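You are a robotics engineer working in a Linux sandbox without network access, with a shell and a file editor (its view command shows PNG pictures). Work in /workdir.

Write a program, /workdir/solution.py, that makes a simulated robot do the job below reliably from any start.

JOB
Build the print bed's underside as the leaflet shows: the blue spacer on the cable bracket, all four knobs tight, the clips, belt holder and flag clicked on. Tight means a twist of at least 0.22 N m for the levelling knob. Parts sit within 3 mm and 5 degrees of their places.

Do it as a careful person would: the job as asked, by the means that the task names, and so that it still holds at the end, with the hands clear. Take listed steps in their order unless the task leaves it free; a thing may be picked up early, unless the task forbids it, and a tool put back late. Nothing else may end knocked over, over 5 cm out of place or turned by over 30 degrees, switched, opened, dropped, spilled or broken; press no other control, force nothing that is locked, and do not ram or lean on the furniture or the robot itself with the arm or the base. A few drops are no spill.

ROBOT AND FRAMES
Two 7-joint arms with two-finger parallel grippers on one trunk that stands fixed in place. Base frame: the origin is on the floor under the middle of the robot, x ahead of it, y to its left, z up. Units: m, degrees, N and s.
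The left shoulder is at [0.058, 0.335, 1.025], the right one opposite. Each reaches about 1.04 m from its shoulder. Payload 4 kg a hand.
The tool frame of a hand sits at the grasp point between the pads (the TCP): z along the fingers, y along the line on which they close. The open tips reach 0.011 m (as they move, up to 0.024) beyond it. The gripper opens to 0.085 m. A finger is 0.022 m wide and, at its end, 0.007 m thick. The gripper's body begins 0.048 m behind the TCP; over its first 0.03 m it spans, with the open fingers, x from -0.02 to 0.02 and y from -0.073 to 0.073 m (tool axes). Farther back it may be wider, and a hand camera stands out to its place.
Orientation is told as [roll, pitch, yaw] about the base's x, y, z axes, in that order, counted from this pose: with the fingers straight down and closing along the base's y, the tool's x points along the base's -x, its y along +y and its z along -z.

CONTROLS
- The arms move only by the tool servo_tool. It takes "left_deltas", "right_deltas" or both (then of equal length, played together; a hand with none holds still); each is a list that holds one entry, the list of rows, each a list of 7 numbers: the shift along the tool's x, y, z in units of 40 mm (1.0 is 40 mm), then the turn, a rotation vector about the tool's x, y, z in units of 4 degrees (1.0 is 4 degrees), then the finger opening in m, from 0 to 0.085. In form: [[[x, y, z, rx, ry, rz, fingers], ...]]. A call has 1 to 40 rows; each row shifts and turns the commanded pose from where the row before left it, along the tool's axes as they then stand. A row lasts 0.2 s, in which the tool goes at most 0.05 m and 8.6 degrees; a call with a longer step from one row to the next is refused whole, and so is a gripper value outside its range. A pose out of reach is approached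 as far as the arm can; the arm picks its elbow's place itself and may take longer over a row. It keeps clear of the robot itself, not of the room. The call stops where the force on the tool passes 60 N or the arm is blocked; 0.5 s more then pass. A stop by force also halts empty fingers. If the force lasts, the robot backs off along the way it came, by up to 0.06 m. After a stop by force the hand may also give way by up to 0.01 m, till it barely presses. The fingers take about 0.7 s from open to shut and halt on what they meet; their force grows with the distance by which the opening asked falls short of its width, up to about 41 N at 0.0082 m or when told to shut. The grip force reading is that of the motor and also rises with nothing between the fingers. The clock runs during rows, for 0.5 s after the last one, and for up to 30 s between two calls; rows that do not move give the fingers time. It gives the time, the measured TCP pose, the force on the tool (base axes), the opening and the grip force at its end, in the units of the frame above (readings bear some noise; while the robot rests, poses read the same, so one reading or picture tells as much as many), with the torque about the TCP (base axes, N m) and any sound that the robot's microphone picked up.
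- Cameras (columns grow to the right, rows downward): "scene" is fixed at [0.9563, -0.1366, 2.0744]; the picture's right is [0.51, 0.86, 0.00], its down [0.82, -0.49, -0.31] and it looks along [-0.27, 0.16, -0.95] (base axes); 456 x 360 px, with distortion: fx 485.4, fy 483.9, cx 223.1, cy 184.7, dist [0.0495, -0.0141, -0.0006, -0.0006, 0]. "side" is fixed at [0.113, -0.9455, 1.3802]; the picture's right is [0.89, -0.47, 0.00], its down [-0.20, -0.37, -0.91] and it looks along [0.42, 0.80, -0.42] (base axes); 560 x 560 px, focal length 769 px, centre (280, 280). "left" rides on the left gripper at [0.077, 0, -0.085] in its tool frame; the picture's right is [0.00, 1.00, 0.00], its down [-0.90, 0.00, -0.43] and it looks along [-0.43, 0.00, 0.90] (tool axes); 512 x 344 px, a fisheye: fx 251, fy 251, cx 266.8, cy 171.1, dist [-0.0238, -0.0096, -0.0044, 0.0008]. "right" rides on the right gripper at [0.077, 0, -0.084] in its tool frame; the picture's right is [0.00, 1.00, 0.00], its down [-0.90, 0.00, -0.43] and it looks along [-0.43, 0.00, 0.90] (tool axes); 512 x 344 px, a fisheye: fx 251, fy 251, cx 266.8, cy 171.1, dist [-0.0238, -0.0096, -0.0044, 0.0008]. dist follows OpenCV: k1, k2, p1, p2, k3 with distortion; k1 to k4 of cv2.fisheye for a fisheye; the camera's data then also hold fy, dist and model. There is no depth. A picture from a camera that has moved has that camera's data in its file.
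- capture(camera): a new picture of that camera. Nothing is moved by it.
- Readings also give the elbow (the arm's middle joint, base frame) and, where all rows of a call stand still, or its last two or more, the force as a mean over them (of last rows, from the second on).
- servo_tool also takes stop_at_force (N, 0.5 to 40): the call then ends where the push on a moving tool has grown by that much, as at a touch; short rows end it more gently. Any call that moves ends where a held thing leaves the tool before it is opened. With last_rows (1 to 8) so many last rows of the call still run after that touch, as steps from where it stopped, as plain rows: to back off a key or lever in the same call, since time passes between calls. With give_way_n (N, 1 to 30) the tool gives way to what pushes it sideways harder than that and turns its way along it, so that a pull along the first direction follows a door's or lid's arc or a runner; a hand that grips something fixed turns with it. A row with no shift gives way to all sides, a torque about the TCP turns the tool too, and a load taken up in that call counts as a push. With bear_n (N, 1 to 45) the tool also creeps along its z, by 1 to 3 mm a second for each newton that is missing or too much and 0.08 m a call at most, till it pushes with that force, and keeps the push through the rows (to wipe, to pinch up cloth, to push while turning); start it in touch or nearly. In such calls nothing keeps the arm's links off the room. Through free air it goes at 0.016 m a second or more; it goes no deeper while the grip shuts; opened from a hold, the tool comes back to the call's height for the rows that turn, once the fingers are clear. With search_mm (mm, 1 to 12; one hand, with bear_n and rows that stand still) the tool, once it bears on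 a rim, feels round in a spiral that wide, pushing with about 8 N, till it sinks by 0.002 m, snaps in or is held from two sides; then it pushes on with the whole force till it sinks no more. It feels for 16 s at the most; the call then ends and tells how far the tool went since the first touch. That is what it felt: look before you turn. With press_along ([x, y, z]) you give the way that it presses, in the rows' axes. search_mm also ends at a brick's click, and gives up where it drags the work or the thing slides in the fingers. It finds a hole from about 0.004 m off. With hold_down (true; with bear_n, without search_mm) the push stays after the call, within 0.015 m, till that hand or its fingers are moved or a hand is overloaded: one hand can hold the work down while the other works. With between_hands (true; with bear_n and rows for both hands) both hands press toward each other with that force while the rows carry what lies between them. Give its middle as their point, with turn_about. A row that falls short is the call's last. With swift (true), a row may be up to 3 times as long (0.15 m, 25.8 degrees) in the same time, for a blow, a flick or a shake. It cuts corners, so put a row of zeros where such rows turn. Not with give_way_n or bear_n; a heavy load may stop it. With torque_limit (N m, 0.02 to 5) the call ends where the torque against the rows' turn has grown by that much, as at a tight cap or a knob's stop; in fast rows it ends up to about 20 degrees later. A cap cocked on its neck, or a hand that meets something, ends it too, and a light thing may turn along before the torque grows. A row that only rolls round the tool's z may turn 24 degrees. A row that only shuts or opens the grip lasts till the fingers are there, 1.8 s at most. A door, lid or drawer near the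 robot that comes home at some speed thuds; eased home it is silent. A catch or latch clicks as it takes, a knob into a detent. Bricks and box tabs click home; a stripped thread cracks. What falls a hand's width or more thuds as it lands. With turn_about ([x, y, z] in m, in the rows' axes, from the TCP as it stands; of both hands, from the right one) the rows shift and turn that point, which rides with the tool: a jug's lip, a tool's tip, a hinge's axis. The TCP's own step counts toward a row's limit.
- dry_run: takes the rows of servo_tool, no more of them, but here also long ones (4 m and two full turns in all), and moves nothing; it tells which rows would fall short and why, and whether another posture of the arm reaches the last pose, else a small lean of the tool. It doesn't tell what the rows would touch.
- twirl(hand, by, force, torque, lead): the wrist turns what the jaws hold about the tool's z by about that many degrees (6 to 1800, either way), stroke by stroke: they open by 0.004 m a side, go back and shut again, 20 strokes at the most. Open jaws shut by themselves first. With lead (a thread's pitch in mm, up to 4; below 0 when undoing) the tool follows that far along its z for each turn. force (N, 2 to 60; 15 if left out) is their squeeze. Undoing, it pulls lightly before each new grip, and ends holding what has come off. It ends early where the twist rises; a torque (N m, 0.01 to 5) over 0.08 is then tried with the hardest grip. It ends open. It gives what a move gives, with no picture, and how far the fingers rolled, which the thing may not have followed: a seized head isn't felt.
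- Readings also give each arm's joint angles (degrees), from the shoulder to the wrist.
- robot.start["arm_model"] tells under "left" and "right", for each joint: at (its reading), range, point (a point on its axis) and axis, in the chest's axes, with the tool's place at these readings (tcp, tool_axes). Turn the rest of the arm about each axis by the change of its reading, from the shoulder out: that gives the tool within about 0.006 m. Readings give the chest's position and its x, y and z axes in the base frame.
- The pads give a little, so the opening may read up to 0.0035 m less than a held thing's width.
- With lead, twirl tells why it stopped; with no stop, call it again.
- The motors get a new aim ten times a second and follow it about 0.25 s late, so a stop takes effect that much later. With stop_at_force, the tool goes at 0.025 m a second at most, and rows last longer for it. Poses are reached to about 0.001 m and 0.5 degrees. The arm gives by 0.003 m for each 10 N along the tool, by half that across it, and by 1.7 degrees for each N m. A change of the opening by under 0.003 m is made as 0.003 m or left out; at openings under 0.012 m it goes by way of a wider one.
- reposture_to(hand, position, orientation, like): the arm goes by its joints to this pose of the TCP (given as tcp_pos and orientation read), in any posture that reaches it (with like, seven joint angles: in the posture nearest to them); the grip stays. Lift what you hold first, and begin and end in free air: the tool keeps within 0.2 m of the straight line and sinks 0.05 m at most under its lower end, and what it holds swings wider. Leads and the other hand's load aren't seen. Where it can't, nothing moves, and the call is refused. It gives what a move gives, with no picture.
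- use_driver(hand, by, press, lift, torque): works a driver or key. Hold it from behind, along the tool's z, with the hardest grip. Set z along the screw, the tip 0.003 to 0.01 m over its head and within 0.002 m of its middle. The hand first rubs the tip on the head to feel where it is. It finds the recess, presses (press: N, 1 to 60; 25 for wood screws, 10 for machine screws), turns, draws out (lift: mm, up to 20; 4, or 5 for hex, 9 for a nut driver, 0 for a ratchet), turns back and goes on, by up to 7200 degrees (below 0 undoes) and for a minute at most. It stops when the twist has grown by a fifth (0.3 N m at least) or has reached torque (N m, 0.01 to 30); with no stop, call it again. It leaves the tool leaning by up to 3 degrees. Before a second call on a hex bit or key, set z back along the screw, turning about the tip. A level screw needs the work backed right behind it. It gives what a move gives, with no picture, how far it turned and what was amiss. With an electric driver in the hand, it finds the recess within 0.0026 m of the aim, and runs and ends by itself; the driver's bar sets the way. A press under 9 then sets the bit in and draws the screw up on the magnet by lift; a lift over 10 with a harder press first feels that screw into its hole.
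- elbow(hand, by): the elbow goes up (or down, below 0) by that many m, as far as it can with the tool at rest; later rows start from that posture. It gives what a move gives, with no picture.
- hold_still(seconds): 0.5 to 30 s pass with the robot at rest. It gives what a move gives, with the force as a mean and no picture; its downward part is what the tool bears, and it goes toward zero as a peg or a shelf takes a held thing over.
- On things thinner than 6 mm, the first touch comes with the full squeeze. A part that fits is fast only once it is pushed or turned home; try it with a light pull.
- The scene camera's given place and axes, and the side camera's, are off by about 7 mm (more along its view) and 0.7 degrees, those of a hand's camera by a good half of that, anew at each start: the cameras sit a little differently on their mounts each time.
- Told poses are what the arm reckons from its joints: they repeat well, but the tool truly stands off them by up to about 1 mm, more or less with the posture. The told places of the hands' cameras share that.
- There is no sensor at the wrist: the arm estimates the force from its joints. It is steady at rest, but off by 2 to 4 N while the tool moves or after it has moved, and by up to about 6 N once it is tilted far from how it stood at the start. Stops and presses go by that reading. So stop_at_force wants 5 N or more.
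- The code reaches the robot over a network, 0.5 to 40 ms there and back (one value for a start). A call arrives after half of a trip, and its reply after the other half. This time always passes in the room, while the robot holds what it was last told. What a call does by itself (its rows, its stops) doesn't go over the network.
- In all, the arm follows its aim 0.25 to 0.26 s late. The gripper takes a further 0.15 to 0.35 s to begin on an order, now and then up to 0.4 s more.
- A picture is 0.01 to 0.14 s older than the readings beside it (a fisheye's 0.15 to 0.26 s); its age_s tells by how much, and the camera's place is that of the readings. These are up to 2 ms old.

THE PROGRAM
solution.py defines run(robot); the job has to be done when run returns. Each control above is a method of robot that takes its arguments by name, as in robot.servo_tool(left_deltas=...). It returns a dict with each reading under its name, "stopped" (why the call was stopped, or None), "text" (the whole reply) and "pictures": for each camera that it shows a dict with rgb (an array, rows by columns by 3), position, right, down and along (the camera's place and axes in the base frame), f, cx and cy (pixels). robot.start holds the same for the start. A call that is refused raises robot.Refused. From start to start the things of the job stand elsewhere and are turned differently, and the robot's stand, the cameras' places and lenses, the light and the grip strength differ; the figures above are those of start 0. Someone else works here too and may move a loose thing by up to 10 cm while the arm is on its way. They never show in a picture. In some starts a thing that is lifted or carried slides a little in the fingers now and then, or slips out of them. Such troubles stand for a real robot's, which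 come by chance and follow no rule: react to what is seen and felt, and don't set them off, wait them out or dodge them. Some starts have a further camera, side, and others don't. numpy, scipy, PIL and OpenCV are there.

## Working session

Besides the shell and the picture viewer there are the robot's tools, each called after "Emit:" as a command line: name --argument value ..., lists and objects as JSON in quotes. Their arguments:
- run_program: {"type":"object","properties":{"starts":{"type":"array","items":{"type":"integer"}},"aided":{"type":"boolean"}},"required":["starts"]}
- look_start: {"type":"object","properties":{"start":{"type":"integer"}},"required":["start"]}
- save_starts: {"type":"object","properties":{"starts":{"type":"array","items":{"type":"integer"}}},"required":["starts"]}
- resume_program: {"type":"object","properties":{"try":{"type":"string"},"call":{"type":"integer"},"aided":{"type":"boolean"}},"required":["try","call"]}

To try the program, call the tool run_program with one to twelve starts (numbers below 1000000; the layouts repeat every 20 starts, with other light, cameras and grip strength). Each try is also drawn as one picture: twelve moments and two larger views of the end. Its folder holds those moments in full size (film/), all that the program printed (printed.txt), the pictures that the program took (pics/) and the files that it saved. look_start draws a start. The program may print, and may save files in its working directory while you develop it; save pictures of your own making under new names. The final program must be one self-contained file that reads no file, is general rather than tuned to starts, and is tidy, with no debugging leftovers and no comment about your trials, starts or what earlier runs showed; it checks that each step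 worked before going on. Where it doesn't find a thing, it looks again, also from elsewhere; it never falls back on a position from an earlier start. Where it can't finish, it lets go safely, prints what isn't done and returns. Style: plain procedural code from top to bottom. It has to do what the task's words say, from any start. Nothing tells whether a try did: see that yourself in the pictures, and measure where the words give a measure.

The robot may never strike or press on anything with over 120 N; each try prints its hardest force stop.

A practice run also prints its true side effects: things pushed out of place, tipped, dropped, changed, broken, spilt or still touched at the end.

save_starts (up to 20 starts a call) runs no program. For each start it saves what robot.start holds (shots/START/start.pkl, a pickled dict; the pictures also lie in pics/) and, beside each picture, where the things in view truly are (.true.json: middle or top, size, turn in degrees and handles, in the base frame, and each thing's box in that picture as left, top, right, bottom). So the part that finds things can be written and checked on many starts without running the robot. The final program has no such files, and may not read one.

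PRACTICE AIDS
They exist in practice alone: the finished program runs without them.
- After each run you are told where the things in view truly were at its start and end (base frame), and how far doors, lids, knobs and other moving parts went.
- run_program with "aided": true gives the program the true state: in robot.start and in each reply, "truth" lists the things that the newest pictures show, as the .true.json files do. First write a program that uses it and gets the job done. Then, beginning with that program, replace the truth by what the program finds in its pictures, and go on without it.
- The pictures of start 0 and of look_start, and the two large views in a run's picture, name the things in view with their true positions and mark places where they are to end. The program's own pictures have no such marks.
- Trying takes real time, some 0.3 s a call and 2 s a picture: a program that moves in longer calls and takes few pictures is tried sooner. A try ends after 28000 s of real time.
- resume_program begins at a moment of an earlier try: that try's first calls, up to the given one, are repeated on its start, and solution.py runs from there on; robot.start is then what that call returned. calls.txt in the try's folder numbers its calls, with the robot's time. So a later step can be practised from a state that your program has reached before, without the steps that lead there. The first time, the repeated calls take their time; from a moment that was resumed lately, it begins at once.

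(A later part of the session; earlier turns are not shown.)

```bash
cd /workdir; cat t60.py; cat t61.py
```

```text
from t57 import *
from multiprocessing import Pool
def one(run):
    S,mount,bed=load_final(run)
    pickle.dump((S,mount,bed),open(f'tmp/s_{run}.pkl','wb'))
    n=max(S); s=S[n]; s['gap']=0.02; develop(s,mount[s['hand']])
    job={'bed':bed,'fitted':[(a,BASES[b]@p) for a,b,p in STEPS],'loose':[]}
    c=follow(job,s,'carriage'); out=run[-3:]
    for k,b,p in STEPS[-2:]:
        g=c@p; f,sup=fit(s,k,g,g,[2,2,2,1,1,4],[t for t in assembly(job) if t[0]!=k],REACHES[3:])
        out+=f' | {k} {sup:.2f} {pstr(inverse(g)@f)}'
    im=over(s,[],apply(c,[0,0,.01]),.075,300,.7); cv2.putText(im,run[-3:],(4,14),0,.5,(255,255,0),1)
    return out,im
if __name__=='__main__':
    runs=sorted(os.path.basename(r) for r in glob.glob(f'runs/{sys.argv[1]}_*'))
    R=Pool(4).map(one,runs)
    for o,_ in R: print(o)
    ims=[i for _,i in R]
    cv2.imwrite('tmp/a.png',np.vstack([np.hstack(ims[i:i+4]) for i in range(0,12,4)])[...,::-1])
from t57 import *
from multiprocessing import Pool
def one(run):
    p=f'tmp/s_{run}.pkl'
    S,mount,bed=pickle.load(open(p,'rb')) if os.path.exists(p) else load_final(run)
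    job={'bed':bed,'fitted':[(a,BASES[b]@p) for a,b,p in STEPS[:2]],'loose':[]}; out=run[-3:]+':'
    for n in sorted(S):
        if n<40 or n>330: continue
        s=S[n]; s['gap']=0.05; develop(s,mount[s['hand']])
        g=job['bed']@STEPS[0][2]
        if not in_picture(s,project(s,g[None,:3,3]))[0] or length((s['camera']-g)[:3,3])>.24: continue
        job['fitted']=[(a,BASES[b]@p) for a,b,p in STEPS[:6]]
        on=fit(s,'carriage',*[sweep(s,'carriage',base_pose(job,'carriage'),grid(.005,.001))[0]]*2,[3,3,.4,.05,.05,1],(),REACHES[2:])[1]>.4
        if not on: job['fitted']=job['fitted'][:2]
        b=follow(job,s,'bed')
        if b is None: continue
        g=b@STEPS[0][2]; oth=assembly(job)[1:]
        f,sup=max((fit(s,'cable bracket',g@frame(axes=turn(z=y)),g,[.5,.5,.3,.2,.2,5],oth,REACHES[4:]) for y in (-4,-2,0,2)),key=itemgetter(1))
        if sup>.55: out+=f" {n}{'c'*int(on)}:{yaw_of(inverse(g)@f):.1f}({sup:.2f})"
    return out
if __name__=='__main__':
    for o in Pool(4).map(one,sorted(os.path.basename(r) for r in glob.glob('runs/056_*'))+['048_start173']): print(o.replace('(0.','(.'))
```

```bash
cd /workdir && cp solution.py tmp/final_061.py && sed -n 1690,1973p solution.py
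```

```text
            return
        kind, held = job["held"]
        early = height_over(job, hand, home) - PARTS[kind]["entry"] / 1000
        if 0.001 < early < 0.008:
            job["held"] = (kind, shifted(held, -early * home[2, :3]))
        move(job, hand, raised(job["aim"][hand], max(HOVER - early, HOVER)), 0.008)
    raise Setback("it doesn't go into its place")


def snapped(job):
    return "snap" in job["heard"] or "click" in job["heard"]


def click_home(job, hand):
    """Presses harder and harder until the snap is heard."""
    for force in (16, 24, 32, 40, 45, 45):
        if not snapped(job) and force > job["now"][hand + "_contact_force"][2] - 2:
            push(job, hand, force)
    ease_off(job, hand)
    return snapped(job)


# ---------------------------------------------------------------- tightening a knob

THREAD_PITCH = 0.0007
LEAST_TURN = 1500           # a knob that resists sooner has met something and isn't down
NEARLY_DOWN = 1800          # degrees after which a knob has one or two strokes to go
SNUG = 0.22                 # N m, from which the knob is turned in short steps
TIGHT = {1: 0.85, 2: 0.6, 3: 0.5, 8: 0.35}     # N m, as a mean of so many readings, which scatter by about 0.1


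def plan_stroke(job, hand, knob, pitches):
    """The lean and the first and last yaw of a long clockwise stroke that the arm can make round the knob."""
    yaws = np.sort(heading_of(knob[:3, 3] - job["shoulder"][hand]) + SIDE[hand] * np.arange(40, 281, 4))[::-1]
    strokes = []
    for pitch in pitches:
        run = []
        for yaw in yaws:
            run = run + [yaw] if reachable(job, hand, grip_on("knob", knob, yaw, pitch)) else []
            if run:
                first = run[max(0, len(run) - 56)]
                strokes.append((first - yaw - 3 * abs(pitch), pitch, first, yaw))
    if not strokes:
        raise Setback("the hand doesn't reach round the knob")
    return max(strokes)[1:]


def arc(knob, start, end, step):
    """The grips round the knob from one yaw and pitch to another."""
    span = length(np.subtract(end, start))
    count = int(span / (8.4 if start[1] or end[1] else step)) + 1
    return [grip_on("knob", knob, yaw, pitch) for yaw, pitch in np.linspace(start, end, count + 1)[1:]]


def yaw_after(job, hand, last):
    return last + (yaw_of(tool_pose(job, hand)[:3, :3] @ FINGERS_DOWN) - last + 60) % 360 - 60


def tare(job, hand):
    """Notes the torque that is read while the hand twists nothing."""
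    job["tares"][hand] = job["tares"][hand][-23:] + [job["now"][hand + "_torque"][2]]


def turn_stroke(job, hand, knob, pitch, last, felt):
    """Turns the gripped knob clockwise, to the stroke's end or until it is tight. Tells whether it is.

    The list felt holds the twists since the last stop by torque. At such a stop the reading is useless,
    so the twist is then read off short plain steps.
    """
    for _ in range(40):
        yaw = yaw_after(job, hand, last)
        if yaw - last < 3:
            break
        if len(felt) < 2 or max(felt[-2:]) > SNUG:
            stopped = play(job, hand, arc(knob, (yaw, pitch), (max(last, yaw - 7), pitch), 4))
        else:
            stopped = play(job, hand, arc(knob, (yaw, pitch), (last, pitch), 12), torque_limit=0.35)
        if "crack" in job["heard"]:
            raise GiveUp("a knob's thread has stripped")
        if job["now"][hand + "_finger_gap"] < 0.03:
            raise Setback("the fingers slipped off it")
        if stopped:
            felt.clear()
        else:
            felt.append(job["now"][hand + "_torque"][2] - np.median(job["tares"][hand]))
        if any(len(felt) >= count and np.mean(felt[-count:]) > least for count, least in TIGHT.items()):
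            return True
    return False


def look_from_above(job, hand, height):
    above = raised(job["aim"][hand], height)
    move(job, hand, leaned(job, hand, above, above[:3, 3]), 0.012, 3)
    return look(job, hand)


def mind_bracket(job, hand):
    """Turning the first knob may shake the bracket round. Shortly before it clamps it, that can still be put right."""
    job["bracket minded"], grip = True, job["aim"][hand]
    job["fitted"].append(("knob", at_mm(*SCREWS[0], KNOB_DOWN)))      # it hides half of the bracket
    try:
        off = find_in_place(job, look_from_above(job, hand, 0.05), *STEPS[0])
        if off is not None and abs(yaw_of(off)) > 3:
            straighten_bracket(job)
            raise Setback("the cable bracket had to be straightened first")
    finally:
        job["fitted"].pop()
    settle(job, hand, way_between(job, hand, job["aim"][hand], grip, 0.006) + [grip])


def screw_down(job, hand, pitch):
    """Turns the gripped knob, which sits on its screw, stroke by stroke. Tells whether it is down and tight."""
    knob = frame((tool_pose(job, hand) @ job["held"][1])[:3, 3])
    seat = job["bed"][2, 3] + KNOB_DOWN / 1000
    last, turned, felt, job["held"] = plan_stroke(job, hand, knob, [pitch])[2], 0.0, [0.0, 0.0], None
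    while turned < 3400:
        tare(job, hand)
        first = yaw_after(job, hand, last)
        tight = turn_stroke(job, hand, raised(knob, -0.0015 * (turned < 300)), pitch, last, felt)
        end = (yaw_after(job, hand, last), pitch)
        turned += first - end[0]
        job["turned"] += first - end[0]
        load = job["now"][hand + "_contact_force"][2]
        set_fingers(job, hand, 0.035 + RELEASE_BY)
        tare(job, hand)
        if tight:
            return job["turned"] > LEAST_TURN
        knob = level(knob, max(seat, knob[2, 3] - (first - end[0]) / 360 * THREAD_PITCH))
        pitch, first, last = plan_stroke(job, hand, knob, range(0, 33, 4))
        if load - job["now"][hand + "_contact_force"][2] > 4:
            settle(job, hand, [grip_on("knob", raised(knob, 0.002), *end)] * 2)
        settle(job, hand, [grip_on("knob", knob, *end), *arc(knob, end, (first, pitch), 23)])
        if job["turned"] > NEARLY_DOWN and not job["bracket minded"]:
            mind_bracket(job, hand)
        set_fingers(job, hand, 0.0)
        if not 0.03 < job["now"][hand + "_finger_gap"] < 0.038:
            raise Setback("the knob isn't on its screw")
    return False


# ---------------------------------------------------------------- the job

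def sits_right(kind, off):
    return (off is not None and length(off[:2, 3]) < 0.0022 and off[2, 3] < 0.003
            and (abs(yaw_of(off)) < 3 or not PARTS[kind]["period"]))


def inspect(job, kind, base, place):
    """Looks at a part's place. Gives how the part stands against it, or None if it isn't there."""
    for turned in (30, 120):
        point = middle_of(kind, base_pose(job, base) @ place)
        shot = look_at(job, nearer_hand(job, point), point, 0.19, turned)
        if follow(job, shot, base) is None:
            find_bed_again(job)
        else:
            off = find_in_place(job, shot, kind, base, place)
            if off is not None:
                return off
    return None


def take_in_place(job, kind, goal, off):
    """Grips a part that is on its place but not home, and brings it there. Gives the plan of the grip."""
    pose = goal @ level(off, 0.0)
    plan = plan_grip(job, kind, pose, pose)
    if "hand" not in plan:
        raise GiveUp(f"the {kind} is out of reach")
    plan["held"] = inverse(plan["take"]) @ pose
    take(job, kind, plan)
    job["in place"] = True
    if kind != "knob":
        move(job, plan["hand"], goal @ inverse(job["held"][1]), 0.002, stop_at_force=10)
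    return plan


def fit_part(job, kind, base, place, off):
    """Puts a part in its place and makes it fast. Gives how it then stands against its place."""
    if off is None:
        rest = place @ at_mm(0, 0, KNOB_ON_TIP - KNOB_DOWN) if kind == "knob" else place
        plan = fetch(job, kind, base_pose(job, base) @ rest)
        job["heard"], job["turned"], job["fast"] = "", 0.0, False
        insert(job, plan["hand"], base, rest)
        job["in place"] = True
    else:
        plan = take_in_place(job, kind, base_pose(job, base) @ place, off)
    hand, job["last seen"] = plan["hand"], (base_pose(job, base) @ place)[:3, 3]
    if kind == "knob":
        job["fast"] = felt_down = screw_down(job, hand, plan["pitch"])
    else:
        job["fast"] = not PARTS[kind].get("clicks") or click_home(job, hand)
        felt_down = snapped(job) or (tool_pose(job, hand) @ job["held"][1])[2, 3] < job["last seen"][2] + 0.002
        let_go(job, hand)
    off = find_in_place(job, look_from_above(job, hand, 0.09 if kind == "carriage" else 0.05), kind, base, place)
    return off if felt_down and sits_right(kind, off) else inspect(job, kind, base, place)


def put_aside(job, hand):
    """Sets down what the hand holds, on a free spot or, if that fails, on whatever lies below."""
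    (kind, held), job["width"] = job["held"], job["now"][hand + "_finger_gap"]
    axes = (tool_pose(job, hand) @ held)[:3, :3]
    rest = max((turn(*rest) for rest, _ in RESTS.get(kind, [((0, 0), 0)])), key=lambda rest: rest[2] @ axes[2])
    try:
        set_down(job, hand, turn(z=yaw_of(axes @ rest.T)) @ rest)
    except (Setback, GiveUp) as trouble:
        print(f"{kind}: {trouble}")
        job["held"], aim = None, job["aim"][hand]
        if job["now"][hand + "_finger_gap"] > 0.002:
            move(job, hand, raised(aim, job["bed"][2, 3] + 0.02 - aim[2, 3]), 0.004, stop_at_force=8)


def back_off(job):
    """After a setback: frees the working hand, without dropping what it still holds."""
    hand = job["working"]
    if hand is None:
        return
    if job["held"]:
        job["last seen"], job["width"] = tool_pose(job, hand)[:3, 3] * [1, 1, 0] + UP * job["bed"][2, 3], 0.0
        set_fingers(job, hand, 0.0)
        if job["now"][hand + "_finger_gap"] > 0.002 and not job["in place"]:
            put_aside(job, hand)
    if job["opening"][hand] == 0:
        let_go(job, hand)
    job["held"], job["in place"] = None, False


def do_step(job, kind, base, place):
    """Fits one part, and tries again until it is seen to sit right and has been felt or heard to be fast."""
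    job["last seen"], job["turned"], job["fast"] = None, 0.0, not PARTS[kind].get("clicks") and kind != "knob"
    for attempt in range(8):
        try:
            if attempt > 2:
                park(job)
            off = inspect(job, kind, base, place) if attempt else None
            if not (job["fast"] and sits_right(kind, off)):
                off = fit_part(job, kind, base, place, off)
            if not (job["fast"] and sits_right(kind, off)):
                raise Setback("it isn't home")
            job["fitted"].append((kind, BASES[base] @ place))
            job["in place"] = False
            return
        except Setback as trouble:
            print(f"{kind}: {trouble}; trying again")
            back_off(job)
    raise GiveUp(f"the {kind} couldn't be fitted")


def straighten_bracket(job):
    """The bracket can swing on its screw until a knob clamps it."""
    kind, base, place = STEPS[0]
    for _ in range(3):
        try:
            off = inspect(job, kind, base, place)
            if off is None or abs(yaw_of(off)) < 1.8:
                return
            fit_part(job, kind, base, place, off)
        except Setback as trouble:
            print(f"{kind}: {trouble}; trying again")
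        back_off(job)


def run(robot):
    start = robot.start
    job = {"robot": robot, "now": start, "heard": "", "turned": 0.0, "working": None, "held": None, "last seen": None,
           "bed": None, "fitted": [], "loose": [], "glimpses": [], "free spots": [], "misses": [], "blocked": [],
           "in place": False, "laid": None, "bracket minded": False, "tares": {hand: [] for hand in HANDS},
           "mount": dict.fromkeys(HANDS, np.eye(4)), "opening": dict.fromkeys(HANDS, 0.085),
           "posture": {hand: start[hand + "_joint angles"] for hand in HANDS},
           "shoulder": {hand: np.add(start["arm_model"][hand]["point"][1], start["chest position"]) for hand in HANDS}}
    job["aim"] = {hand: tool_pose(job, hand) for hand in HANDS}
    try:
        calibrate_cameras(job)
        for kind, base, place in STEPS:
            do_step(job, kind, base, place)
            if kind == "carriage":
                straighten_bracket(job)
    except (GiveUp, Setback) as trouble:
        print("Stopped:", trouble)
    for leave in (back_off, park):
        try:
            leave(job)
        except Setback as trouble:
            print("While clearing the hands:", trouble)
    left = [kind for kind, _, _ in STEPS[len(job["fitted"]):]]
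    print("Not fitted: " + ", ".join(left) if left else "All parts are fitted.")
```

```bash
cd /workdir && sed -n 1240,1275p solution.py; grep -n "def straighten_bracket" -A32 solution.py
```

```text
def shows_in_place(shot, kind, pose, support):
    """Whether the picture bears out a fitted part. The pale ones can't be told by their colour."""
    if kind == "bearing":
        return support > 0.3 and coloured_share(shot, kind, pose, "teal") < 0.4
    share = coloured_share(shot, kind, pose, PARTS[kind]["colour"])
    return support > (0.47 if kind == "flag" else 0.3) and (share > 0.45 or share > 0.2 and support > 0.65)


def find_in_place(job, shot, kind, base, place):
    """How the part stands against its place, if the picture shows it there or a little above. Otherwise None."""
    pose = follow(job, shot, base, [(kind, base_pose(job, base) @ place)])
    if pose is None:
        return None
    expected, best = pose @ place, (0.0, None)
    others = [thing for thing in assembly(job) if thing[0] != kind or length((thing[1] - expected)[:3, 3]) > 0.003]
    knobs = [outline_mask(shot, *thing) for thing in others if thing[0] == "knob"]
    shot = {**shot, "clear": shot["clear"] & ~np.any(knobs, axis=0)}
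    for lift in np.arange(0, 0.009, 0.002):
        start = raised(expected, lift)
        found, support = fit(shot, kind, start, start, [0.5, 0.5, 0.7, 0.5, 0.5, 3], others, REACHES[2:])
        if shows_in_place(shot, kind, found, support):
            best = max(best, (support - 40 * lift, inverse(expected) @ found), key=itemgetter(0))
    return best[1]


# ---------------------------------------------------------------- choosing a grip

HOVER = 0.005               # a held part is measured this far above where it can first touch
RELEASE_BY = 0.009          # how much wider than a part the fingers open to let it go
AWKWARD = 22                # the hindrance from which a part is moved before it is taken
UPRIGHT = 25                # the tilt up to which a part is taken as it lies


def grip_on(kind, pose, yaw, pitch, roll=0.0):
    """The pose of the tool that holds the upright part, turned and leaned so against it."""
    part, axes = PARTS[kind], hand_axes(yaw, pitch, roll)
1936:def straighten_bracket(job):
1937-    """The bracket can swing on its screw until a knob clamps it."""
1938-    kind, base, place = STEPS[0]
1939-    for _ in range(3):
1940-        try:
1941-            off = inspect(job, kind, base, place)
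1942-            if off is None or abs(yaw_of(off)) < 1.8:
1943-                return
1944-            fit_part(job, kind, base, place, off)
1945-        except Setback as trouble:
1946-            print(f"{kind}: {trouble}; trying again")
1947-        back_off(job)
1948-
1949-
1950-def run(robot):
1951-    start = robot.start
1952-    job = {"robot": robot, "now": start, "heard": "", "turned": 0.0, "working": None, "held": None, "last seen": None,
1953-           "bed": None, "fitted": [], "loose": [], "glimpses": [], "free spots": [], "misses": [], "blocked": [],
1954-           "in place": False, "laid": None, "bracket minded": False, "tares": {hand: [] for hand in HANDS},
1955-           "mount": dict.fromkeys(HANDS, np.eye(4)), "opening": dict.fromkeys(HANDS, 0.085),
1956-           "posture": {hand: start[hand + "_joint angles"] for hand in HANDS},
1957-           "shoulder": {hand: np.add(start["arm_model"][hand]["point"][1], start["chest position"]) for hand in HANDS}}
1958-    job["aim"] = {hand: tool_pose(job, hand) for hand in HANDS}
1959-    try:
1960-        calibrate_cameras(job)
1961-        for kind, base, place in STEPS:
1962-            do_step(job, kind, base, place)
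1963-            if kind == "carriage":
1964-                straighten_bracket(job)
1965-    except (GiveUp, Setback) as trouble:
1966-        print("Stopped:", trouble)
1967-    for leave in (back_off, park):
1968-        try:
```

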